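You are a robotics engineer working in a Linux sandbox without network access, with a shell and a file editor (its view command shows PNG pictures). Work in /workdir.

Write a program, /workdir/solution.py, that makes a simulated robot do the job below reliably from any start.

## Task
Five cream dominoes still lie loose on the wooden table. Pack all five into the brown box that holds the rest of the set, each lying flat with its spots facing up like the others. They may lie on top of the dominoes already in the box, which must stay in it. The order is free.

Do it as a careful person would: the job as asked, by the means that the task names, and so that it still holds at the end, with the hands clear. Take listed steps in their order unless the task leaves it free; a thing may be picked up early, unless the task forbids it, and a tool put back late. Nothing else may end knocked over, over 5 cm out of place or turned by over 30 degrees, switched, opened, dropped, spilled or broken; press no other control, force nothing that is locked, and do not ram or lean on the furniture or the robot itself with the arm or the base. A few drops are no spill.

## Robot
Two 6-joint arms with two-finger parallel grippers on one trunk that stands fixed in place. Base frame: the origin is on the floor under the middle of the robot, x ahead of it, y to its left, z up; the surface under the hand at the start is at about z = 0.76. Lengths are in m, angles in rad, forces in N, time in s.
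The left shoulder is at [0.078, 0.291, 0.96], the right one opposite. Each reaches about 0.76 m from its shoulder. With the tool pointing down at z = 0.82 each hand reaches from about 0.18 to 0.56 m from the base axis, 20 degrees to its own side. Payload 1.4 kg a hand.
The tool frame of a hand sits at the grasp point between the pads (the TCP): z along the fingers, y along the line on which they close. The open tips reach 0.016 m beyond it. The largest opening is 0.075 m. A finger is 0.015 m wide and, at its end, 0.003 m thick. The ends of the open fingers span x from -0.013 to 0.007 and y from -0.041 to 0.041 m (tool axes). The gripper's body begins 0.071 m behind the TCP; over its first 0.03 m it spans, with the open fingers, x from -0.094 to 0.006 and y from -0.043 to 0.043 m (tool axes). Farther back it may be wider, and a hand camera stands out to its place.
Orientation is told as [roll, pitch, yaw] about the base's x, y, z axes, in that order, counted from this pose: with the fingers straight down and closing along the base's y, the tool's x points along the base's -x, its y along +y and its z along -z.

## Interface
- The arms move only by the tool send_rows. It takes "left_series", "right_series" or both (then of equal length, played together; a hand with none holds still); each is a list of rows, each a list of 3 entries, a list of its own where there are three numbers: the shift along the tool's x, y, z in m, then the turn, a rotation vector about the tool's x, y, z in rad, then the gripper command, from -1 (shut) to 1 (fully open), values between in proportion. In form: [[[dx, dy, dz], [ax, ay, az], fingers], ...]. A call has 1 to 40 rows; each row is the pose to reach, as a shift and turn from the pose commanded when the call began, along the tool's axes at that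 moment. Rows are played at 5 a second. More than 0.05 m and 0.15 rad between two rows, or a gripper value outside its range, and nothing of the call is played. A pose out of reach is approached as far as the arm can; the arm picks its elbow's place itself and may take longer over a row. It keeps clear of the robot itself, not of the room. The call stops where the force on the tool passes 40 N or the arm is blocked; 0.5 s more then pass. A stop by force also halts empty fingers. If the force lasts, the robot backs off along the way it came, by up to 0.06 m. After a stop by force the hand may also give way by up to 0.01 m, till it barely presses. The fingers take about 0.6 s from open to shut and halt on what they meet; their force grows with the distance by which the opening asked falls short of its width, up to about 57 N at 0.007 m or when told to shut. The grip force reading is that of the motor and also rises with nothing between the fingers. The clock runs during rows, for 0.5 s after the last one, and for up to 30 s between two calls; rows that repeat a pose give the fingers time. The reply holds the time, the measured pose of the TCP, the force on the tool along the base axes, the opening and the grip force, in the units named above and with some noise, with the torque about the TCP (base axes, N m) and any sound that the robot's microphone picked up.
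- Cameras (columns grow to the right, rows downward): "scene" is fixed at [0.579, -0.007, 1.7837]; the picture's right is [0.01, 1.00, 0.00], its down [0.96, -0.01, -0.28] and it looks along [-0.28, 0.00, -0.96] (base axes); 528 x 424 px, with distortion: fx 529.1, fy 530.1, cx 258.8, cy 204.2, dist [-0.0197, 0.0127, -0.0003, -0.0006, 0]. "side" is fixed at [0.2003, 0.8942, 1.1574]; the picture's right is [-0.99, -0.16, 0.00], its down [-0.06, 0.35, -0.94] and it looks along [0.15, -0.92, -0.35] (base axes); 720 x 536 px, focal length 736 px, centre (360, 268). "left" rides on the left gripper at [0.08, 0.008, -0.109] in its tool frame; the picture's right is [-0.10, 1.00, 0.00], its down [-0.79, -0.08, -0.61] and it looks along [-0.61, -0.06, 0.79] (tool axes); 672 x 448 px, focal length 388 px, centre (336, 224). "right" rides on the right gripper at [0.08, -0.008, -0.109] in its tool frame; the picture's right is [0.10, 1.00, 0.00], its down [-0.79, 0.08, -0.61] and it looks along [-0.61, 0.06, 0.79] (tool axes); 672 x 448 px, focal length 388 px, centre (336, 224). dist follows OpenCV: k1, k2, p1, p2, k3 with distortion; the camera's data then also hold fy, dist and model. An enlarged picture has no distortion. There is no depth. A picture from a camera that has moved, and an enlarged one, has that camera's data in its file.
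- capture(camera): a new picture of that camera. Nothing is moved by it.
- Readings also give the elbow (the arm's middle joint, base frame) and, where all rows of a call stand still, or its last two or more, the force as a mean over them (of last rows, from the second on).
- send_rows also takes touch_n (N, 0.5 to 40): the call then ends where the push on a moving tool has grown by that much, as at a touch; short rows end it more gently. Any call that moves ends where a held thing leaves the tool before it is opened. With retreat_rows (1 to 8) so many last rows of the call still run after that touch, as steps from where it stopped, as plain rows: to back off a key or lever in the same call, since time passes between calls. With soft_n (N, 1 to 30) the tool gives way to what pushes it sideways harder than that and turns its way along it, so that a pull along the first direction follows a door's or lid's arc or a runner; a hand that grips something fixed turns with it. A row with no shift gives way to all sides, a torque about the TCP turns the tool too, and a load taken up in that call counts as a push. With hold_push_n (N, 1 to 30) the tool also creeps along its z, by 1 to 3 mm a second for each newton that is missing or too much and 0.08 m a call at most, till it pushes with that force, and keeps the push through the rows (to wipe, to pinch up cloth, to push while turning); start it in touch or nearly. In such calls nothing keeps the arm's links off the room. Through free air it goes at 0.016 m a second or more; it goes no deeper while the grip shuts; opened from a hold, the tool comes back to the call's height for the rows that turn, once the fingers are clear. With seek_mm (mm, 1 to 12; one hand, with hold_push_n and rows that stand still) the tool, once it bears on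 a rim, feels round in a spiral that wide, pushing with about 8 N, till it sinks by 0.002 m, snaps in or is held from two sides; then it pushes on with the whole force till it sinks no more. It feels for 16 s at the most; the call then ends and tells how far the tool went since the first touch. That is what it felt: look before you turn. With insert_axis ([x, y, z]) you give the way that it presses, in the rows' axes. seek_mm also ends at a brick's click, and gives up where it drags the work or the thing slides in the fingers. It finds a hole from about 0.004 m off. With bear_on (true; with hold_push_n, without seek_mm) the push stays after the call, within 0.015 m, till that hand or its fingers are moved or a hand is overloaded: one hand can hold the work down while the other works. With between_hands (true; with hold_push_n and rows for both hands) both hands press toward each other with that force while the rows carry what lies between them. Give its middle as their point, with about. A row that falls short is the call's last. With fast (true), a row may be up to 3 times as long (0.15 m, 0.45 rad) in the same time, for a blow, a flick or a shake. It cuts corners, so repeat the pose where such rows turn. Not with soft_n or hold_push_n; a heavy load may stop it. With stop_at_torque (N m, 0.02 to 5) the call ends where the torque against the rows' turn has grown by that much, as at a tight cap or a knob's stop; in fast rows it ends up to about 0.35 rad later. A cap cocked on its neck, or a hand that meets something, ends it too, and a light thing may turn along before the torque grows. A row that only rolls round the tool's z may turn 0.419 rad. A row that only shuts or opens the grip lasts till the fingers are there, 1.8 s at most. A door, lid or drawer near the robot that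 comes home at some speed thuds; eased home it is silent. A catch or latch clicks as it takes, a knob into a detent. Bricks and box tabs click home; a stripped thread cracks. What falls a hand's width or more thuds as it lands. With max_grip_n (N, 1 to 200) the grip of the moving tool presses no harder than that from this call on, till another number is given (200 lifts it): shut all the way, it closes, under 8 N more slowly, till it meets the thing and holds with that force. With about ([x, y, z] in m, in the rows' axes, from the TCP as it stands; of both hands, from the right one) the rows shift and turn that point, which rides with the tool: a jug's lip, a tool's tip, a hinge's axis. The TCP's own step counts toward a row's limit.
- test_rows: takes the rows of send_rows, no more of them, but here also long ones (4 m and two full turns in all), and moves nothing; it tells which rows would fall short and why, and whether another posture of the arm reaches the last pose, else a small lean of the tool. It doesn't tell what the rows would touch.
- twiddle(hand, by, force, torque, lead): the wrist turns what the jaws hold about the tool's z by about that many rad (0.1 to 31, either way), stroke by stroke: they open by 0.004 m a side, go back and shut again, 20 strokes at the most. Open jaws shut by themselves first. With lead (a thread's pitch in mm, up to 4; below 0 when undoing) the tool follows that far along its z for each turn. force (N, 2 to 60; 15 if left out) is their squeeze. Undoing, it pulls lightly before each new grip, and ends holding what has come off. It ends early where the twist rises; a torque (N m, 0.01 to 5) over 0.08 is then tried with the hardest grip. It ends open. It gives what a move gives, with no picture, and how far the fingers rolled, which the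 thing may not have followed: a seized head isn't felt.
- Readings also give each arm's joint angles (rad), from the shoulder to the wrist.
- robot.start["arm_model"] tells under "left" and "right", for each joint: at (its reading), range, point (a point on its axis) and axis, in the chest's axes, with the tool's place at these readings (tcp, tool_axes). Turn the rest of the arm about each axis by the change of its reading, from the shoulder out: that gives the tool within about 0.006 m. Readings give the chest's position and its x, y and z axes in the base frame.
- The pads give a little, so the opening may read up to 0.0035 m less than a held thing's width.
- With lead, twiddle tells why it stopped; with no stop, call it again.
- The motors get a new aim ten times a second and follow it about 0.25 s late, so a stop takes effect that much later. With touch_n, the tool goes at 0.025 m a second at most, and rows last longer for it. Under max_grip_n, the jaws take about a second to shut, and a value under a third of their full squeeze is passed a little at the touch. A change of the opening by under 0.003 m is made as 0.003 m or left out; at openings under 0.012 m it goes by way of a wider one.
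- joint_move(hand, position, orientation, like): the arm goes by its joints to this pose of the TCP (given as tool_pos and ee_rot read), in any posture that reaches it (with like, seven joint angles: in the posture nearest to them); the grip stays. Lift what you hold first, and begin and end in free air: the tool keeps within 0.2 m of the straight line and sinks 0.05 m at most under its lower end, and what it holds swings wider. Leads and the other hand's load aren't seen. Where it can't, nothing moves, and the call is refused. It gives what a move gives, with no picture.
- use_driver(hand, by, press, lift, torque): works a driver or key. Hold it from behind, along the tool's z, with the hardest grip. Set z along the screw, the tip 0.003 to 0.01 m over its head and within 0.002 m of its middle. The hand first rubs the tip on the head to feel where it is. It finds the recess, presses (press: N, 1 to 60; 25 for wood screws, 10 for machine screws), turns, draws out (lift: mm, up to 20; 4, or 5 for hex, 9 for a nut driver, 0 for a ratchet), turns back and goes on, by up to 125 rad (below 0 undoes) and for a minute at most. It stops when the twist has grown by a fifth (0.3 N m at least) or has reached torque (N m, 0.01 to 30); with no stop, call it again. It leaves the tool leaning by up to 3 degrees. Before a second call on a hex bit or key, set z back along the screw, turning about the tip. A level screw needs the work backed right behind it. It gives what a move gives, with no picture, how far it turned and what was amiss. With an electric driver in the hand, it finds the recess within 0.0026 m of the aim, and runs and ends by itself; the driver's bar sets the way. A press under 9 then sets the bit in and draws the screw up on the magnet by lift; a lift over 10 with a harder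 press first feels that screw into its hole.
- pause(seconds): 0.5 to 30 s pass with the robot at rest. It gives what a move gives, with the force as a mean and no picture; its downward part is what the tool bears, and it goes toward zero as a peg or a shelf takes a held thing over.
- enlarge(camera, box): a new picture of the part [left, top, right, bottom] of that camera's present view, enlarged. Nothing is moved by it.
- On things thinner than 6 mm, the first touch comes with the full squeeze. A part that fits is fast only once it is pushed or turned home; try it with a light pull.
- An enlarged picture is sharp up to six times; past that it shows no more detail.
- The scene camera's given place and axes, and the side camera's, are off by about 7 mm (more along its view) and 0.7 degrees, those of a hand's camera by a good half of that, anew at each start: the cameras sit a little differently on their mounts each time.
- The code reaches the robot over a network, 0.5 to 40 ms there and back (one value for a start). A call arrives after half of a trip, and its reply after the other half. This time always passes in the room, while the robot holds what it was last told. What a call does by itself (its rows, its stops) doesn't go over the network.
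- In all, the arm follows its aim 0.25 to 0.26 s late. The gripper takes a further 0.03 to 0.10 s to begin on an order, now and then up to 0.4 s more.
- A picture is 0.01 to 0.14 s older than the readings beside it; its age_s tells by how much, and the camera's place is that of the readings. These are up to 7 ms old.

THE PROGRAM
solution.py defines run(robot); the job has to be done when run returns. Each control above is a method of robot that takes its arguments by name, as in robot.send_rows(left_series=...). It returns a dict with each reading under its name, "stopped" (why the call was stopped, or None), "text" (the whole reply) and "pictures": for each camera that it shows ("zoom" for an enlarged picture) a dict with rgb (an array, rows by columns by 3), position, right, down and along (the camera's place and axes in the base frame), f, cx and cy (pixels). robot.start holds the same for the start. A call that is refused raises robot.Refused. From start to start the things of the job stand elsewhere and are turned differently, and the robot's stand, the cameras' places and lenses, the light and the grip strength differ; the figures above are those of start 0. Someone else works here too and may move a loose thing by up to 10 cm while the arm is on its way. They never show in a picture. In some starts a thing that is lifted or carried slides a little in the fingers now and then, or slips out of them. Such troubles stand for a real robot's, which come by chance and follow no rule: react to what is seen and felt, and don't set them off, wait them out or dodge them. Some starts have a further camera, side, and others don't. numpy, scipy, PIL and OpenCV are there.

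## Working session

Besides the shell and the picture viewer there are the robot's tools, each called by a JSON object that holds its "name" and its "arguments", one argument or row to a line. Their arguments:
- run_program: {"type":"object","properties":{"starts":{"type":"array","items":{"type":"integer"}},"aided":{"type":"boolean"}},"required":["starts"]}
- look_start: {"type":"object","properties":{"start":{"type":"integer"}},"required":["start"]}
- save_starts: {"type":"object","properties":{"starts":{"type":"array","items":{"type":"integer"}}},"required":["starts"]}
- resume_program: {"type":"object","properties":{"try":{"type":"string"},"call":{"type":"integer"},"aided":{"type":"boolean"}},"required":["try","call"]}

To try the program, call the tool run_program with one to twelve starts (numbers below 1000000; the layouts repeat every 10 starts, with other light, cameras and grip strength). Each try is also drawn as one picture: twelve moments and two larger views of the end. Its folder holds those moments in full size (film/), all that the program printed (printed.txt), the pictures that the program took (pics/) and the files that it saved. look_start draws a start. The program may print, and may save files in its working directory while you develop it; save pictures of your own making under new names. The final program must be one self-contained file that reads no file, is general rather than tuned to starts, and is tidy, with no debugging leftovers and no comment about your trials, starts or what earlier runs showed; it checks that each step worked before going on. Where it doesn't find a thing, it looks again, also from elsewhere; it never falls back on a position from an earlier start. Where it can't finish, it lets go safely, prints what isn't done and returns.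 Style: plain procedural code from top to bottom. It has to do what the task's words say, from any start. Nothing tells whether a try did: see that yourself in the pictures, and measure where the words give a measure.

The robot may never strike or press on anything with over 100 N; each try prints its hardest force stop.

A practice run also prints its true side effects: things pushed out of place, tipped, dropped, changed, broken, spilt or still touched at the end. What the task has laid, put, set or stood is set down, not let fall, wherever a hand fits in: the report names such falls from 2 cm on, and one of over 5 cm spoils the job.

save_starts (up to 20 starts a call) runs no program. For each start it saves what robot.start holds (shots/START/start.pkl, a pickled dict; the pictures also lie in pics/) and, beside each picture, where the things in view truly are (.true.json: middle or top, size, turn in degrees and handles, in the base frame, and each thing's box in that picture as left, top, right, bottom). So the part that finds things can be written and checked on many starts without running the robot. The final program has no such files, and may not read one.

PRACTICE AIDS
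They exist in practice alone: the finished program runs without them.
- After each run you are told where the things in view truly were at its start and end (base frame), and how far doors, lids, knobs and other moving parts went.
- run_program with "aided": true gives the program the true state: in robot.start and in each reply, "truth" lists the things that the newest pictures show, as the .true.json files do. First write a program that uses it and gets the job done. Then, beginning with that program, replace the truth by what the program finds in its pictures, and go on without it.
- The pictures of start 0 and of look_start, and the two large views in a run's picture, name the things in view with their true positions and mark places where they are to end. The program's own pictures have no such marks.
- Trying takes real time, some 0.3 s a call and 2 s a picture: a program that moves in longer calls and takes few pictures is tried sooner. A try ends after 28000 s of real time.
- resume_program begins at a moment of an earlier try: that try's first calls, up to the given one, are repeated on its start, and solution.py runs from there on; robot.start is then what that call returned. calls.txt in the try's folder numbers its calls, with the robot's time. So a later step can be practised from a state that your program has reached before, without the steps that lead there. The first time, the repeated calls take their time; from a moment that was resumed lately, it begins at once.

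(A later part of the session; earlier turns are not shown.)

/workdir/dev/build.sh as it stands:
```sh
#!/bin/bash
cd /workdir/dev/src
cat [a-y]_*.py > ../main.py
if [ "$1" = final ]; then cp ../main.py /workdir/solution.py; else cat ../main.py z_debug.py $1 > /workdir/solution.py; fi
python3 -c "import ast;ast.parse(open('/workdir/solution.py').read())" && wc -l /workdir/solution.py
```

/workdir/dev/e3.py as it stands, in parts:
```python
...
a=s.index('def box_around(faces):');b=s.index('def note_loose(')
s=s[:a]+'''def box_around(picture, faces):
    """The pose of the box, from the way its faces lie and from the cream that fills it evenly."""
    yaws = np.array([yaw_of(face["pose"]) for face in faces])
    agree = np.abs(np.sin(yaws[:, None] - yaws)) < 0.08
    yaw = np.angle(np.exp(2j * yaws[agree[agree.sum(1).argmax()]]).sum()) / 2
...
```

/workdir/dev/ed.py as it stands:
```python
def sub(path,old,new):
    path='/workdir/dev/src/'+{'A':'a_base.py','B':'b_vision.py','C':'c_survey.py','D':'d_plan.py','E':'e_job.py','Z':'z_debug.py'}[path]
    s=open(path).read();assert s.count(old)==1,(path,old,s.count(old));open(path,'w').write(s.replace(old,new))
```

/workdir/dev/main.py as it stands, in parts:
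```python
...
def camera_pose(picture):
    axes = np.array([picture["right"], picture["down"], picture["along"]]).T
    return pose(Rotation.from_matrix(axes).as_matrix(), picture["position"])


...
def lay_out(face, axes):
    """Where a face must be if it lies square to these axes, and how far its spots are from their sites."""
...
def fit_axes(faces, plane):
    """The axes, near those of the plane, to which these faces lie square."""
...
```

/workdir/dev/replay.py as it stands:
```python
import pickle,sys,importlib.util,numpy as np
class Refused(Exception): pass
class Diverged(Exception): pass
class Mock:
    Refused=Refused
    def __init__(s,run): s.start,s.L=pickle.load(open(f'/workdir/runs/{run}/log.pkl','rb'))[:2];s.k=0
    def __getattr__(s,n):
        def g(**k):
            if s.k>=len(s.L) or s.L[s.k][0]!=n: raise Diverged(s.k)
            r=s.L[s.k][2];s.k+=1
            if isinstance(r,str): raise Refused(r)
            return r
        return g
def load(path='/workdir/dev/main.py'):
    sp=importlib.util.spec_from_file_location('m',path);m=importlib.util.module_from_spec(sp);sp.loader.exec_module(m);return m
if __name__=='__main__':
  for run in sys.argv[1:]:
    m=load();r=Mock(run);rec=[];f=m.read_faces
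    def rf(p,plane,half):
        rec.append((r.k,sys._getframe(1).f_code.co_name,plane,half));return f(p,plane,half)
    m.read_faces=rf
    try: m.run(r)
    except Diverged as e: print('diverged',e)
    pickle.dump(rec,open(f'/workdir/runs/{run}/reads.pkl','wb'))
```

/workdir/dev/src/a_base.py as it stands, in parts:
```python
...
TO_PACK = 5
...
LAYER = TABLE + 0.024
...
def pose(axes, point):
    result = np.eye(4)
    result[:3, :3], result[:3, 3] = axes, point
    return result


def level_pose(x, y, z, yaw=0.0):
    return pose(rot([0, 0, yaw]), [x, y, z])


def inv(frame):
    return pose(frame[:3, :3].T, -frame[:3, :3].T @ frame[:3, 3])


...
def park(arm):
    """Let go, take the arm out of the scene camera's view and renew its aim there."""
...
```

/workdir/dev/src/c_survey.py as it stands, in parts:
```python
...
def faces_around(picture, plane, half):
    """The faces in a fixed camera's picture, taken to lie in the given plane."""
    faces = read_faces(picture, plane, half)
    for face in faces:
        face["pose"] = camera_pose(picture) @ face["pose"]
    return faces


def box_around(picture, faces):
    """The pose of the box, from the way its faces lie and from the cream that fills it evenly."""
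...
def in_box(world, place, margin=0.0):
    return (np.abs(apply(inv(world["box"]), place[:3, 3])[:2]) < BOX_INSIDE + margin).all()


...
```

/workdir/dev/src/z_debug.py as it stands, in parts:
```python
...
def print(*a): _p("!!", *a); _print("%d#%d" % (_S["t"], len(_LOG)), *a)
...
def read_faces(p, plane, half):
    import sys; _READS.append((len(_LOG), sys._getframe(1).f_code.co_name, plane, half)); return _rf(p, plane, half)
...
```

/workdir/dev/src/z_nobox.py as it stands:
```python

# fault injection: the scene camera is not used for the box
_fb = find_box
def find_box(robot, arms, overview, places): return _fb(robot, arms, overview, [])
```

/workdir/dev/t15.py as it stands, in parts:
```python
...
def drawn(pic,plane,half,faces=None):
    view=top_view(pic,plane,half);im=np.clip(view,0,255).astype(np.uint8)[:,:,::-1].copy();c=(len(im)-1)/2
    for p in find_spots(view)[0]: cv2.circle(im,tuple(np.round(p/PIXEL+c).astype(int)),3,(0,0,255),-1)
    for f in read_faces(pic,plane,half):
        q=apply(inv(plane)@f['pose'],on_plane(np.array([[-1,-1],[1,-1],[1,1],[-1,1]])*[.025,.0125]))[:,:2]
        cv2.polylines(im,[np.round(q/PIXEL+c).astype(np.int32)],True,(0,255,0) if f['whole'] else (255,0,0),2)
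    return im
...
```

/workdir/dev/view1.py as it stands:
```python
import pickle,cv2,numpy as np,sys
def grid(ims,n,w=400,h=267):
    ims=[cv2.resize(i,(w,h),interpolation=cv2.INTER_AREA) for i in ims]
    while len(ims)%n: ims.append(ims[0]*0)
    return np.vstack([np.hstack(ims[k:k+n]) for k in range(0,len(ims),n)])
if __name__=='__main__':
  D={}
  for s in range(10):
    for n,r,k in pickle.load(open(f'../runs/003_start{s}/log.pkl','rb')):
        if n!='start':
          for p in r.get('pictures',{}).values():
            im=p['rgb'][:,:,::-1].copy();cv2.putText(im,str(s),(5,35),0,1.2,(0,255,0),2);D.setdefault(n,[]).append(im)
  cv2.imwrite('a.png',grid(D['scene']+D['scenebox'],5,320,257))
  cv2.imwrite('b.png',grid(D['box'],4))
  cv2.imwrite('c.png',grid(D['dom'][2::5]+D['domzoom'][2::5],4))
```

{"name": "run_program", "arguments": {
  "starts": [0,8,1]
}}

```text
start 0: the program ran to its end; ended at 376 s after 210 calls; force stops 0; side effects: none; picture: runs/021_start0/film.png
truly, at the start (base frame, m): double nine domino middle [0.292, -0.307, 0.765], turned -77.0 degrees; domino box top [0.369, 0.031, 0.764], turned -80.0 degrees; nine six domino middle [0.521, -0.163, 0.765], turned -122.0 degrees; six three domino middle [0.536, 0.132, 0.765], turned 149.0 degrees; eight three domino middle [0.413, 0.37, 0.765], turned -47.0 degrees; eight one domino middle [0.351, 0.235, 0.765], turned 89.0 degrees; nine seven domino middle [0.337, -0.084, 0.779], turned -80.0 degrees; nine four domino middle [0.371, -0.078, 0.779], turned -80.0 degrees; double seven domino middle [0.337, -0.084, 0.769], turned -80.0 degrees; seven two domino middle [0.328, -0.031, 0.779], turned -80.0 degrees; eight six domino middle [0.37, -0.079, 0.769],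 turned -80.0 degrees; six five domino middle [0.362, -0.025, 0.779], turned -80.0 degrees; nine eight domino middle [0.328, -0.03, 0.769], turned -80.0 degrees; eight blank domino middle [0.404, -0.072, 0.769], turned -80.0 degrees; nine five domino middle [0.361, -0.025, 0.769], turned -80.0 degrees; double three domino middle [0.395, -0.019, 0.779], turned -80.0 degrees
truly, at the end (base frame, m): double nine domino middle [0.371, -0.081, 0.789], turned 100.0 degrees; domino box top [0.369, 0.031, 0.764], turned -80.0 degrees; nine six domino middle [0.396, -0.02, 0.789], turned -80.0 degrees; six three domino middle [0.372, 0.115, 0.789], turned 99.0 degrees; eight three domino middle [0.356, 0.027, 0.789], turned -80.0 degrees; eight one domino middle [0.309, 0.075, 0.789], turned 100.0 degrees
376#210 All five dominoes are packed.

start 8: the program ran to its end; ended at 107 s after 47 calls; force stops 0; side effects: none; picture: runs/021_start8/film.png
truly, at the start (base frame, m): double nine domino middle [0.314, -0.221, 0.765], turned -28.0 degrees; domino box top [0.547, 0.048, 0.764], turned 14.0 degrees; nine six domino middle [0.398, -0.294, 0.765], turned -164.0 degrees; six three domino middle [0.568, -0.142, 0.765], turned 169.0 degrees; eight three domino middle [0.478, 0.363, 0.765], turned 102.0 degrees; eight one domino middle [0.322, 0.254, 0.765], turned 124.0 degrees; five one domino middle [0.43, 0.072, 0.769], turned 14.0 degrees; double five domino middle [0.438, 0.039, 0.779], turned 14.0 degrees; double one domino middle [0.438, 0.039, 0.769], turned 14.0 degrees; seven blank domino middle [0.446, 0.007, 0.779], turned 14.0 degrees; seven six domino middle [0.454, -0.027, 0.779], turned 14.0 degrees; four two domino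 middle [0.446, 0.006, 0.769], turned 14.0 degrees; three blank domino middle [0.483, 0.085, 0.769], turned 14.0 degrees; four blank domino middle [0.49, 0.051, 0.779], turned 14.0 degrees; nine two domino middle [0.454, -0.027, 0.769], turned 14.0 degrees; five four domino middle [0.491, 0.052, 0.769], turned 14.0 degrees
truly, at the end (base frame, m): double nine domino middle [0.314, -0.221, 0.765], turned -28.0 degrees; domino box top [0.547, 0.048, 0.764], turned 14.0 degrees; nine six domino middle [0.398, -0.294, 0.765], turned -164.0 degrees; six three domino middle [0.568, -0.142, 0.765], turned 169.0 degrees; eight three domino middle [0.478, 0.363, 0.765], turned 102.0 degrees; eight one domino middle [0.322, 0.254, 0.765], turned 124.0 degrees
107#47 Not done: only 0 of 5 dominoes are seen packed.

start 1: the program ran to its end; ended at 383 s after 200 calls; force stops 0; side effects: none; picture: runs/021_start1/film.png
truly, at the start (base frame, m): double nine domino middle [0.286, -0.291, 0.765], turned 75.0 degrees; domino box top [0.348, 0.048, 0.764], turned 41.0 degrees; nine six domino middle [0.413, -0.304, 0.765], turned 108.0 degrees; six three domino middle [0.6, -0.02, 0.765], turned 161.0 degrees; eight three domino middle [0.41, 0.404, 0.765], turned -59.0 degrees; eight one domino middle [0.331, 0.393, 0.765], turned 144.0 degrees; seven six domino middle [0.301, -0.061, 0.779], turned 41.0 degrees; nine two domino middle [0.3, -0.061, 0.769], turned 41.0 degrees; seven blank domino middle [0.278, -0.035, 0.779], turned 41.0 degrees; eight five domino middle [0.341, -0.026, 0.779], turned 41.0 degrees; four two domino middle [0.278, -0.036, 0.769], turned 41.0 degrees; double four domino middle [0.341, -0.026, 0.769], turned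 41.0 degrees; four three domino middle [0.318, -0.001, 0.779], turned 41.0 degrees; double five domino middle [0.256, -0.011, 0.779], turned 41.0 degrees; eight two domino middle [0.318, -0.001, 0.769], turned 41.0 degrees; double one domino middle [0.255, -0.01, 0.769], turned 41.0 degrees
truly, at the end (base frame, m): double nine domino middle [0.256, -0.009, 0.789], turned 41.0 degrees; domino box top [0.348, 0.048, 0.764], turned 41.0 degrees; nine six domino middle [0.317, -0.002, 0.789], turned -138.0 degrees; six three domino middle [0.302, -0.061, 0.789], turned -139.0 degrees; eight three domino middle [0.339, 0.062, 0.789], turned 41.0 degrees; eight one domino middle [0.441, 0.104, 0.789], turned -139.0 degrees
181#96 Setback: the domino has gone
382#200 All five dominoes are packed.
```

```bash
cd /workdir/dev && ./build.sh; cut -c1-260 ../runs/021_start8/trace.txt; grep survey ../runs/021_start[01]/trace.txt | cut -c1-100; python3 - <<'E'
import pickle
from main import *
from t15 import drawn
from view1 import grid
run='021_start8'
st,L=pickle.load(open(f'../runs/{run}/log.pkl','rb'));R=pickle.load(open(f'../runs/{run}/reads.pkl','rb'))
ims=[]
for k,c,plane,half in R:
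    if half>0.2:
        pic=list(L[k-1][2]['pictures'].values())[0]
        ims+= [pic['rgb'][:,:,::-1].copy(),drawn(pic,plane,half)]
cv2.imwrite('a.png',grid(ims[:4],2,500,400))
E
```

```text
1303 /workdir/solution.py
[  4.2 #4] calibrate_mount left [  76.6    7.3 -107.3] calls 4
[ 12.2 #10] calibrate_mount right [  85.    -9.9 -112.7] calls 4
[ 29.5 #23] survey box (563 26 784.0 y15 t0.0) faces 12 loose [((9, 6), '(406 -312 770.0 y16 t0.0)'), ((9, 9), '(321 -238 770.0 y152 t0.0)'), ((6, 3), '(578 -156 770.0 y-11 t0.0)'), ((8, 1), '(328 243 770.0 y-55 t0.0)'), ((8, 3), '(484 353 770.0 y-78 t0.0)')]
[ 37.2 #25] look_in_box False err [0. 0. 0.] [0. 0. 0.] bend 0.63 tipz 866.2 checked 0 ours []
[ 42.1 #27] look_in_box False err [0. 0. 0.] [0. 0. 0.] bend 0.62 tipz 872.0 checked 0 ours []
[ 50.1 #29] look_in_box False err [0. 0. 0.] [0. 0. 0.] bend 0.61 tipz 871.4 checked 0 ours []
[ 56.4 #31] look_in_box False err [0. 0. 0.] [0. 0. 0.] bend 1.00 tipz 853.7 checked 0 ours []
[ 60.6 #33] look_in_box False err [0. 0. 0.] [0. 0. 0.] bend 0.64 tipz 875.0 checked 0 ours []
[ 76.1 #37] look_in_box False err [0. 0. 0.] [0. 0. 0.] bend 0.65 tipz 860.6 checked 0 ours []
[ 81.1 #39] look_in_box False err [0. 0. 0.] [0. 0. 0.] bend 0.65 tipz 868.4 checked 0 ours []
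[ 89.2 #41] look_in_box False err [0. 0. 0.] [0. 0. 0.] bend 0.66 tipz 869.2 checked 0 ours []
[ 95.4 #43] look_in_box False err [0. 0. 0.] [0. 0. 0.] bend 1.00 tipz 853.8 checked 0 ours []
[ 99.7 #45] look_in_box False err [0. 0. 0.] [0. 0. 0.] bend 0.67 tipz 868.4 checked 0 ours []
[107.2 #47] plan_packing none
[107.2 #47] !! Not done: only 0 of 5 dominoes are seen packed.
[107.2 #47] end
../runs/021_start0/trace.txt:[ 31.9 #24] survey box (364 28 784.0 y-75 t0.0) faces 17 loose [((9, 9)
../runs/021_start0/trace.txt:[133.0 #79] survey box (364 28 784.0 y-75 t0.0) faces 20 loose [((9, 9)
../runs/021_start0/trace.txt:[193.3 #108] survey box (364 28 784.0 y-75 t0.0) faces 20 loose [((6, 3
../runs/021_start0/trace.txt:[248.5 #135] survey box (365 28 784.0 y-75 t0.0) faces 20 loose [((6, 3
../runs/021_start0/trace.txt:[312.6 #174] survey box (364 27 784.0 y-75 t0.0) faces 21 loose [((8, 1
../runs/021_start0/trace.txt:[376.1 #210] survey box (364 28 784.0 y-75 t0.0) faces 21 loose []
../runs/021_start1/trace.txt:[ 31.3 #24] survey box (355 57 784.0 y42 t0.0) faces 14 loose [((9, 6),
../runs/021_start1/trace.txt:[116.5 #64] survey box (356 57 784.0 y42 t0.0) faces 19 loose [((9, 6),
../runs/021_start1/trace.txt:[170.9 #92] survey box (356 58 784.0 y42 t0.0) faces 19 loose [((9, 9),
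../runs/021_start1/trace.txt:[203.6 #105] survey box (356 58 784.0 y42 t0.0) faces 19 loose [((9, 9)
../runs/021_start1/trace.txt:[259.5 #134] survey box (356 57 784.0 y42 t0.0) faces 19 loose [((9, 9)
../runs/021_start1/trace.txt:[315.3 #163] survey box (355 57 784.0 y42 t0.0) faces 20 loose [((6, 3)
../runs/021_start1/trace.txt:[382.8 #200] survey box (356 57 784.0 y42 t0.0) faces 20 loose []
```

View /workdir/dev/a.png

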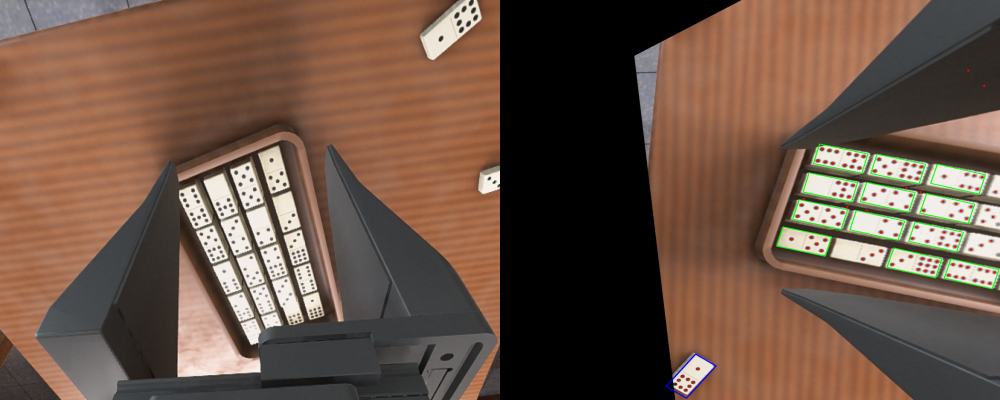

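```bash
cd /workdir/dev && cat > t28.py <<'E'
from replay import *
np.set_printoptions(precision=1,suppress=True,linewidth=200)
m=load();r=Mock('021_start8');f=m.pair_with_map
def pw(world,faces,camera):
    p=f(world,faces,camera)
    print(r.k,len(faces),len(p),[((camera@a['pose'])[:2,3]-b['pose'][:2,3]).round(3).__mul__(1000).tolist() for a,b in p]);return p
m.pair_with_map=pw
try: m.run(r)
except Diverged as e: print('end',r.k)
E
python3 t28.py
```

```text
end 13
```

```bash
cd /workdir/dev && sed -i 's/^m.pair_with_map=pw/m.pair_with_map=pw;fb=m.find_box;m.find_box=lambda a,b,c,d:fb(a,b,c,[])/' t28.py && python3 t28.py | cut -c1-260
```

```text
25 15 9 [[-7.0, 3.0], [-4.0, 3.0], [-9.0, -1.0], [-4.0, 3.0], [-8.0, 1.0], [-10.0, -1.0], [-11.0, -1.0], [-6.0, 3.0], [-7.0, 1.0]]
27 13 9 [[-8.0, 7.0], [-8.0, 5.0], [-5.0, 2.0], [-3.0, 0.0], [-3.0, 3.0], [-8.0, 7.0], [-7.0, 6.0], [3.0, -2.0], [-6.0, 4.0]]
29 14 9 [[-8.0, 6.0], [-14.0, 3.0], [-5.0, 5.0], [-1.0, 7.0], [-14.0, -0.0], [-18.0, -1.0], [-11.0, 3.0], [-16.0, -0.0], [-9.0, 3.0]]
31 13 9 [[-1.0, 1.0], [-3.0, 1.0], [-3.0, 1.0], [-2.0, 1.0], [0.0, -0.0], [-0.0, 1.0], [-3.0, 1.0], [-2.0, 1.0], [-3.0, 1.0]]
33 13 10 [[-9.0, 1.0], [-5.0, 4.0], [-3.0, 5.0], [-9.0, -1.0], [-3.0, 3.0], [-12.0, -2.0], [-8.0, 1.0], [-11.0, -1.0], [5.0, 9.0], [-7.0, 1.0]]
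37 17 9 [[-24.0, 22.0], [-27.0, -2.0], [-24.0, 13.0], [-12.0, 19.0], [-28.0, 16.0], [-32.0, 19.0], [-20.0, 19.0], [-14.0, 21.0], [-5.0, 10.0]]
39 14 7 [[-21.0, 19.0], [-20.0, 10.0], [-6.0, -2.0], [-24.0, 13.0], [-28.0, 16.0], [-17.0, 16.0], [-13.0, 14.0]]
41 15 10 [[-18.0, 24.0], [-24.0, 23.0], [-25.0, 15.0], [-19.0, 13.0], [-27.0, 10.0], [-21.0, 20.0], [-33.0, 21.0], [-29.0, 18.0], [-15.0, 22.0], [-17.0, 18.0]]
43 10 7 [[-22.0, 17.0], [-22.0, -14.0], [-22.0, 7.0], [-13.0, -9.0], [-26.0, 10.0], [-18.0, 14.0], [-30.0, 14.0]]
45 15 8 [[-25.0, 22.0], [-20.0, 6.0], [-25.0, 14.0], [-21.0, 19.0], [-29.0, 16.0], [-33.0, 20.0], [-18.0, 17.0], [-15.0, 21.0]]
Not done: only 0 of 5 dominoes are seen packed.
```

```bash
cd /workdir/dev && cat > e5.py <<'E'
from ed import sub
sub('C','''def find_box(robot, arms, overview, places):
    """The pose of the box and the faces around it: near one of these places, or else as a hand sees it from high up."""
''','''def levelled(picture, plane, faces):
    """A hand picture with its camera's tilt and height set right by faces of the top layer, and that layer."""
    axes = fit_axes(faces, plane)
    layer = pose(axes, axes @ np.median([lay_out(face, axes)[0][:3, 3] @ axes for face in faces], 0))
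    camera = level_pose(*(camera_pose(picture) @ layer)[:2, 3], LAYER) @ inv(layer)
    return {**picture, **dict(zip(("right", "down", "along", "position"), camera[:3].T))}, layer


def find_box(robot, arms, overview, places):
    """The pose of the box and the faces around it: near one of these places, or else as a hand sees it from high up."""
''')
sub('C','''        faces = faces_around(picture, inv(camera_pose(picture)) @ level_pose(x + 0.05, 0, LAYER), 0.25)
        park(arm)
        if len(faces) > 2 * TO_PACK:
            return box_around(picture, faces), faces
''','''        park(arm)
        plane = inv(camera_pose(picture)) @ level_pose(x + 0.05, 0, LAYER)
        faces = read_faces(picture, plane, 0.25)
        if len(faces) > TO_PACK:
            picture, plane = levelled(picture, plane, faces)
            faces = faces_around(picture, plane, 0.25)
        if len(faces) > 2 * TO_PACK:
            return box_around(picture, faces), faces
''')
sub('C','''    known = agree & [mark["checked"] for _, mark in pairs]
''','''    known = agree & [mark["checked"] for _, mark in pairs]
    laid_out = [tool @ arm["mount"] @ lay_out(face, axes)[0] for face in faces if face["name"] not in world["names"]]
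    heights = np.sort([where[2, 3] for where in laid_out if in_box(world, where, 0.02)])
''')
sub('C','''    elif agree.sum() >= 7:
        heights = np.sort(seen[agree, 2, 3])
''','''    elif agree.sum() >= 4 and len(heights) >= 7:
''')
E
python3 e5.py && ./build.sh z_nobox.py
```

```text
1320 /workdir/solution.py
```

{"name": "run_program", "arguments": {
  "starts": [8,2]
}}

```text
start 8: the program ran to its end; ended at 396 s after 227 calls; force stops 0; side effects: none; picture: runs/022_start8/film.png
truly, at the start (base frame, m): double nine domino middle [0.314, -0.221, 0.765], turned -28.0 degrees; domino box top [0.547, 0.048, 0.764], turned 14.0 degrees; nine six domino middle [0.398, -0.294, 0.765], turned -164.0 degrees; six three domino middle [0.568, -0.142, 0.765], turned 169.0 degrees; eight three domino middle [0.478, 0.363, 0.765], turned 102.0 degrees; eight one domino middle [0.322, 0.254, 0.765], turned 124.0 degrees; five one domino middle [0.43, 0.072, 0.769], turned 14.0 degrees; double five domino middle [0.438, 0.039, 0.779], turned 14.0 degrees; double one domino middle [0.438, 0.039, 0.769], turned 14.0 degrees; seven blank domino middle [0.446, 0.007, 0.779], turned 14.0 degrees; seven six domino middle [0.454, -0.027, 0.779], turned 14.0 degrees; four two domino middle [0.446, 0.006, 0.769], turned 14.0 degrees; three blank domino middle [0.483, 0.085, 0.769], turned 14.0 degrees; four blank domino middle [0.49, 0.051, 0.779], turned 14.0 degrees; nine two domino middle [0.454, -0.027, 0.769], turned 14.0 degrees; five four domino middle [0.491, 0.052, 0.769], turned 14.0 degrees
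truly, at the end (base frame, m): double nine domino middle [0.559, -0.002, 0.789], turned 13.0 degrees; domino box top [0.547, 0.048, 0.764], turned 14.0 degrees; nine six domino middle [0.459, -0.025, 0.789], turned -166.0 degrees; six three domino middle [0.498, 0.019, 0.789], turned -166.0 degrees; eight three domino middle [0.549, 0.065, 0.789], turned -166.0 degrees; eight one domino middle [0.438, 0.039, 0.789], turned -167.0 degrees
394#227 All five dominoes are packed.

start 2: the program ran to its end; ended at 379 s after 225 calls; force stops 0; side effects: none; picture: runs/022_start2/film.png
truly, at the start (base frame, m): double nine domino middle [0.321, -0.281, 0.765], turned 63.0 degrees; domino box top [0.404, 0.083, 0.764], turned -88.0 degrees; nine six domino middle [0.582, -0.114, 0.765], turned -51.0 degrees; six three domino middle [0.573, 0.089, 0.765], turned -125.0 degrees; eight three domino middle [0.504, 0.277, 0.765], turned -40.0 degrees; eight one domino middle [0.314, 0.431, 0.765], turned -23.0 degrees; seven six domino middle [0.349, 0.189, 0.779], turned -88.0 degrees; nine seven domino middle [0.357, -0.027, 0.779], turned -88.0 degrees; seven blank domino middle [0.384, 0.19, 0.779], turned -88.0 degrees; double seven domino middle [0.357, -0.026, 0.769], turned -88.0 degrees; nine two domino middle [0.349, 0.189, 0.769], turned -88.0 degrees; seven two domino middle [0.355, 0.027, 0.779], turned -88.0 degrees; eight five domino middle [0.351, 0.136, 0.779], turned -88.0 degrees; four two domino middle [0.383, 0.19, 0.769], turned -88.0 degrees; double five domino middle [0.417, 0.192, 0.779], turned -88.0 degrees; four three domino middle [0.385, 0.137, 0.779], turned -88.0 degrees
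truly, at the end (base frame, m): double nine domino middle [0.39, -0.027, 0.789], turned 92.0 degrees; domino box top [0.404, 0.083, 0.764], turned -88.0 degrees; nine six domino middle [0.355, 0.026, 0.789], turned -89.0 degrees; six three domino middle [0.351, 0.142, 0.789], turned -88.0 degrees; eight three domino middle [0.423, 0.029, 0.789], turned -88.0 degrees; eight one domino middle [0.418, 0.136, 0.789], turned -88.0 degrees; seven six domino middle [0.35, 0.198, 0.779], turned -91.0 degrees; nine two domino middle [0.35, 0.19, 0.769], turned -88.0 degrees; seven blank domino middle [0.384, 0.19, 0.779], turned -88.0 degrees; four two domino middle [0.383, 0.19, 0.769], turned -88.0 degrees
377#225 All five dominoes are packed.
```

```bash
cd /workdir/dev && cat build.sh && ./build.sh && wc -l main.py ../solution.py src/*.py && cat src/a_base.py
```

```text
#!/bin/bash
cd /workdir/dev/src
cat [a-y]_*.py > ../main.py
if [ "$1" = final ]; then cp ../main.py /workdir/solution.py; else cat ../main.py z_debug.py $1 > /workdir/solution.py; fi
python3 -c "import ast;ast.parse(open('/workdir/solution.py').read())" && wc -l /workdir/solution.py
1316 /workdir/solution.py
  1265 main.py
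  1316 ../solution.py
   322 src/a_base.py
   202 src/b_vision.py
   285 src/c_survey.py
   185 src/d_plan.py
   271 src/e_job.py
    51 src/z_debug.py
    16 src/z_drop.py
     3 src/z_exp.py
    19 src/z_exp2.py
    12 src/z_exp3.py
    30 src/z_exp4.py
     4 src/z_nobox.py
  3981 total
"""Pack five loose dominoes, flat and spots up, into the box that holds the rest of the set.

Each round surveys the table with the scene camera, plans one grasp together with one place on
the top layer in the box, and steers both by the hand camera. The spots of a domino give its pose
exactly, and so they show how far the true hand is from where its motors read it.

Poses are 4 x 4 matrices in the base frame. A domino's frame sits in the middle of its upper
face, with x along its length. A domino is named by its two spot counts.
"""
import contextlib
import itertools
import math

import cv2
import numpy as np
from scipy import ndimage
from scipy.optimize import least_squares
from scipy.spatial import cKDTree
from scipy.spatial.transform import Rotation

# The things of the job.
TO_PACK = 5
ROUNDS = 18
TABLE = 0.76
LENGTH, WIDTH, THICK = 0.05, 0.025, 0.01
SPOT_STEP = 0.00685
BOX_INSIDE = np.array([0.146, 0.081])
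BOX_FILL = np.array([0.133, 0.064])
BOX_WALL = 0.009
LAYER = TABLE + 0.024
RIM = TABLE + 0.034

# The arms. Joints are counted as turn, shoulder, elbow bend, wrist, roll and twist.
DOWN = np.diag([-1.0, 1.0, -1.0])
SHOULDER_OUT, UPPER_ARM, FOREARM, WRIST_LINK = 0.02, 0.264, 0.2522, 0.074
ELBOW_KINK = 0.2402
WRIST = np.array([-0.044, 0.0, -0.1662])
LOWEST = np.array([-2.0, -1.0, 0.36, -1.45, -1.2, -1.95])
HIGHEST = np.array([2.0, 1.9, 2.6, 1.45, 1.2, 1.95])
FRICTION = np.array([0.003, 0.009, 0.007, 0.004, 0.004, 0.004])
NO_ERROR = np.zeros(6)
PLATFORM = np.array([0.165, 0.44, 0.87])

# The grippers.
FULL_OPENING = 0.075
TIP = np.array([0.0065, 0.0, 0.016])
TIP_AS_SEEN = np.array([0.0065, 0.0, 0.0145])
TIP_GAP = 0.002
GRIP_FORCE = 35
HOVER, NEAR = 0.08, 0.038
CARRY = RIM + 0.015


class Setback(Exception):
    """A step did not work out, and the round has to be begun anew."""


class FellShort(Setback):
    """The arm could not take a pose that it was sent to."""


# ---------------------------------------------------------------- geometry

def rot(vector):
    return cv2.Rodrigues(np.array(vector, float))[0]


def rotvec(matrix):
    return Rotation.from_matrix(matrix).as_rotvec()


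def pose(axes, point):
    result = np.eye(4)
    result[:3, :3], result[:3, 3] = axes, point
    return result


def level_pose(x, y, z, yaw=0.0):
    return pose(rot([0, 0, yaw]), [x, y, z])


def inv(frame):
    return pose(frame[:3, :3].T, -frame[:3, :3].T @ frame[:3, 3])


def apply(frame, points):
    return np.asarray(points) @ frame[:3, :3].T + frame[:3, 3]


def on_plane(points):
    points = np.asarray(points)
    return np.concatenate([points, np.zeros(points.shape[:-1] + (1,))], -1)


def yaw_of(frame):
    return math.atan2(frame[1, 0], frame[0, 0])


def tilt_of(frame):
    return math.acos(min(frame[2, 2], 1.0))


def apart(a, b):
    """Horizontal distance between two poses."""
    return math.hypot(*(a[:2, 3] - b[:2, 3]))


def angle_between(a, b):
    return np.linalg.norm(rotvec(a[:3, :3].T @ b[:3, :3]))


def turned_like(frame, model):
    """The pose of a domino or the box, end for end if that is nearer to the model."""
    return frame if frame[:3, 0] @ model[:3, 0] >= 0 else frame @ np.diag([-1.0, -1.0, 1.0, 1.0])


def corners(domino):
    return apply(domino, list(itertools.product((-LENGTH / 2, LENGTH / 2), (-WIDTH / 2, WIDTH / 2), (-THICK, 0))))


# ---------------------------------------------------------------- arm model

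def hand_axes(turn, lean, roll, twist):
    return rot([0, 0, turn]) @ rot([0, lean, 0]) @ rot([roll, 0, 0]) @ rot([0, 0, twist]) @ DOWN


def hand_angles(turn, axes):
    m = rot([0, 0, -turn]) @ axes @ DOWN
    return np.array([math.atan2(m[0, 2], m[2, 2]), -math.asin(np.clip(m[1, 2], -1, 1)), math.atan2(m[1, 0], m[1, 1])])


def arm_span(q):
    """How far out and up the forearm's end is from the shoulder."""
    return (UPPER_ARM * math.sin(q[1]) + FOREARM * math.sin(q[1] + q[2]),
            UPPER_ARM * math.cos(q[1]) + FOREARM * math.cos(q[1] + q[2]))


def arm_angles(out, up):
    """The inverse of arm_span. A point out of reach gives a straight elbow."""
    bend = math.acos(np.clip((out ** 2 + up ** 2 - UPPER_ARM ** 2 - FOREARM ** 2) / (2 * UPPER_ARM * FOREARM), -1, 1))
    return math.atan2(out, up) - math.atan2(FOREARM * math.sin(bend), UPPER_ARM + FOREARM * math.cos(bend)), bend


def tool_pose(arm, q, error=NO_ERROR):
    """The tool's pose at joint angles q: as it reads or, given the arm's error, as it truly is.

    An error is a shift of the TCP followed by offsets of the hand's lean, roll and twist.
    """
    angles = np.array([q[1] + q[2] + q[3] + ELBOW_KINK - math.pi, q[4], q[5]])
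    out, up = arm_span(q)
    out += SHOULDER_OUT - WRIST_LINK * math.sin(angles[0])
    wrist = arm["base"] + [out * math.cos(q[0]), out * math.sin(q[0]), up - WRIST_LINK * math.cos(angles[0])]
    return pose(hand_axes(q[0], *angles + error[3:]), wrist - hand_axes(q[0], *angles) @ WRIST + error[:3])


def joints_for(arm, tool, error=NO_ERROR):
    """The inverse of tool_pose."""
    tcp, axes = tool[:3, 3] - error[:3] - arm["base"], tool[:3, :3]
    for _ in range(4 if error.any() else 1):
        wrist = tcp + axes @ WRIST
        turn = math.atan2(wrist[1], wrist[0])
        lean, roll, twist = hand_angles(turn, tool[:3, :3]) - error[3:]
        axes = hand_axes(turn, lean, roll, twist)
    shoulder, bend = arm_angles(math.hypot(wrist[0], wrist[1]) - SHOULDER_OUT + WRIST_LINK * math.sin(lean),
                                wrist[2] + WRIST_LINK * math.cos(lean))
    return np.array([turn, shoulder, bend, lean + math.pi - ELBOW_KINK - shoulder - bend, roll, twist])


def raised(q, height):
    """Joint angles that lift the tool, its axes kept: by swinging the shoulder or, for a folded arm, straight up."""
    out, up = arm_span(q)
    swung = math.sqrt(max(out ** 2 + up ** 2 - (up + height) ** 2, 0))
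    shoulder, bend = arm_angles(out + (swung - out) * min(max(2.5 * (2.1 - q[2]), 0), 1), up + height)
    return np.array([q[0], shoulder, bend, q[1] + q[2] + q[3] - shoulder - bend, q[4], q[5]])


def error_near(arm, place):
    """The arm's error as it was last seen nearest to this place."""
    return min(arm["errors"], key=lambda entry: apart(entry[0], place), default=(None, NO_ERROR))[1]


def true_pose(arm):
    return tool_pose(arm, arm["q"], error_near(arm, arm["read"]))


def true_joints(arm, tool):
    """Joint angles that bring the true hand to this pose."""
    return joints_for(arm, tool, error_near(arm, tool))


def note_true_pose(arm, tool, place):
    """Keep what a picture of a place has shown of the true hand, as the arm's error there."""
    turn, read = arm["q"][0], arm["read"]
    error = np.r_[tool[:3, 3] - read[:3, 3], hand_angles(turn, tool[:3, :3]) - hand_angles(turn, read[:3, :3])]
    arm["errors"] = [entry for entry in arm["errors"] if apart(entry[0], place) > 0.06] + [(place.copy(), error)]


# ---------------------------------------------------------------- moving

def take_readings(arm, reply):
    hand = arm["hand"]
    axes = Rotation.from_euler("xyz", reply[hand + "_ee_rot"]).as_matrix() @ DOWN
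    arm["read"] = pose(axes, reply[hand + "_tool_pos"])
    arm["q"] = joints_for(arm, arm["read"])
    arm["width"] = reply[hand + "_grip_width"]


def make_arm(robot, hand):
    start = robot.start
    points = np.array(start["arm_model"][hand]["point"]) @ np.array(start["chest axes"]) + start["chest position"]
    arm = {"robot": robot, "hand": hand, "side": 1 if hand == "left" else -1, "errors": [], "parked": False,
           "base": np.r_[points[0, :2], points[1, 2]], "opening": FULL_OPENING,
           "lead_up": FRICTION, "lead_down": -FRICTION}
    take_readings(arm, start)
    arm["aim"] = arm["q"]
    arm["mount"] = inv(arm["read"]) @ camera_pose(start["pictures"][hand])
    return arm


def send(arm, aims):
    """Play joint aims as rows, with more rows put in where a step would be too long for one."""
    origin = inv(tool_pose(arm, arm["aim"]))
    fingers = 2 * arm["opening"] / FULL_OPENING - 1
    rows = []
    for a, b in zip([arm["aim"], *aims], aims):
        step = inv(tool_pose(arm, a)) @ tool_pose(arm, b)
        parts = 1 + int(max(np.linalg.norm(step[:3, 3]) / 0.047, np.linalg.norm(rotvec(step[:3, :3])) / 0.135))
        for k in range(1, parts + 1):
            row = origin @ tool_pose(arm, a + (b - a) * k / parts)
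            rows.append([row[:3, 3].tolist(), rotvec(row[:3, :3]).tolist(), fingers])
    try:
        reply = arm["robot"].send_rows(**{arm["hand"] + "_series": rows}, max_grip_n=GRIP_FORCE)
    except arm["robot"].Refused as refusal:
        raise Setback(f"a move was refused: {refusal}") from None
    take_readings(arm, reply)
    arm["parked"] = False
    arm["aim"] = arm["q"]
    if reply["stopped"]:
        raise Setback(f"the {arm['hand']} arm stopped: {reply['stopped']}")
    if "out of reach" in reply["text"]:
        raise FellShort(f"the {arm['hand']} arm fell short")
    arm["aim"] = aims[-1]


def follow(arm, path):
    """Move along joint angles, aiming ahead of each joint by what its friction last held it back."""
    start = last = arm["q"]
    lead = wanted = arm["aim"] - start
    way, aims = np.zeros(6), []
    for q in path:
        moves = np.abs(q - last) > 0.0008
        way, last = np.where(moves, np.sign(q - last), way), np.where(moves, q, last)
        wanted = np.where(way > 0, np.maximum(wanted, 0.85 * arm["lead_up"]), wanted)
        wanted = np.where(way < 0, np.minimum(wanted, 0.85 * arm["lead_down"]), wanted)
        lead = np.clip(0.3 * lead + 0.7 * wanted, -0.04, 0.04)
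        aims.append(last + lead)
    send(arm, aims + [last + np.clip(wanted, -0.04, 0.04)])
    lag, moved = np.clip(arm["aim"] - arm["q"], -0.03, 0.03), np.abs(arm["q"] - start) > 0.002
    arm["lead_up"] = np.where(moved & (way > 0), lag, arm["lead_up"])
    arm["lead_down"] = np.where(moved & (way < 0), lag, arm["lead_down"])


def way_between(arm, start, goal, count):
    """Joint angles from start to goal along which the tool's height changes evenly."""
    heights = np.linspace(tool_pose(arm, start)[2, 3], tool_pose(arm, goal)[2, 3], count)
    return np.array([raised(q, z - tool_pose(arm, q)[2, 3]) for q, z in zip(np.linspace(start, goal, count), heights)])


def glide(arm, goal, speed=0.035):
    """Move smoothly to joint angles, and slowly where the elbow is nearly straight."""
    way = way_between(arm, arm["q"], goal, 25)
    tools = [tool_pose(arm, q) for q in way]
    clock = np.cumsum([0] + [
        max(np.linalg.norm(b[:3, 3] - a[:3, 3]) / speed, angle_between(a, b) / 0.11,
            abs(q[2] - p[2]) / np.clip(0.25 * q[2] ** 2, 0.02, 0.15), 1e-6)
        for a, b, p, q in zip(tools, tools[1:], way, way[1:])])
    for span in itertools.pairwise(np.linspace(0, clock[-1], int(clock[-1] / 22) + 2)):
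        count = int(1.5 * (span[1] - span[0])) + 2
        share = np.arange(1, count + 1) / count
        times = span[0] + (span[1] - span[0]) * share ** 2 * (3 - 2 * share)
        follow(arm, np.array([np.interp(times, clock, joint) for joint in way.T]).T)


def settle(arm, goal, slack=0.0007):
    """Work against the joints' friction until the readings show these joint angles."""
    tool = tool_pose(arm, goal)
    for _ in range(5):
        miss = tool[:3, 3] - arm["read"][:3, 3]
        if abs(miss[2]) < slack and math.hypot(*miss[:2]) < 1.6 * slack and angle_between(tool, arm["read"]) < 15 * slack:
            return
        follow(arm, [goal])


def set_fingers(arm, opening):
    arm["opening"] = min(opening, FULL_OPENING)
    send(arm, [arm["aim"]] * (6 if opening == 0 else 3))


def rise(arm, height):
    """Bring the true TCP up to this height if it is below."""
    missing = height - true_pose(arm)[2, 3]
    if missing > 0.002:
        glide(arm, raised(arm["q"], missing), 0.02)


def park(arm):
    """Let go, take the arm out of the scene camera's view and renew its aim there."""
    if arm["parked"]:
        return
    if arm["opening"] == 0:
        set_fingers(arm, arm["width"] + 0.01)
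    robot, hand, turn = arm["robot"], arm["hand"], 1.2 * arm["side"]
    rest = pose(hand_axes(turn, 0, 0, 0), arm["base"] + [0.08, 0.21 * arm["side"], 0.04])
    with contextlib.suppress(FellShort):
        rise(arm, RIM + HOVER)
        arm["opening"] = FULL_OPENING
        glide(arm, joints_for(arm, rest), 0.045)
    with contextlib.suppress(robot.Refused):
        take_readings(arm, robot.joint_move(hand=hand, position=rest[:3, 3].tolist(), orientation=[0, 0, turn],
                                            like=robot.start[hand + "_joint angles"]))
        arm["aim"] = joints_for(arm, rest)
    arm["parked"] = True
```

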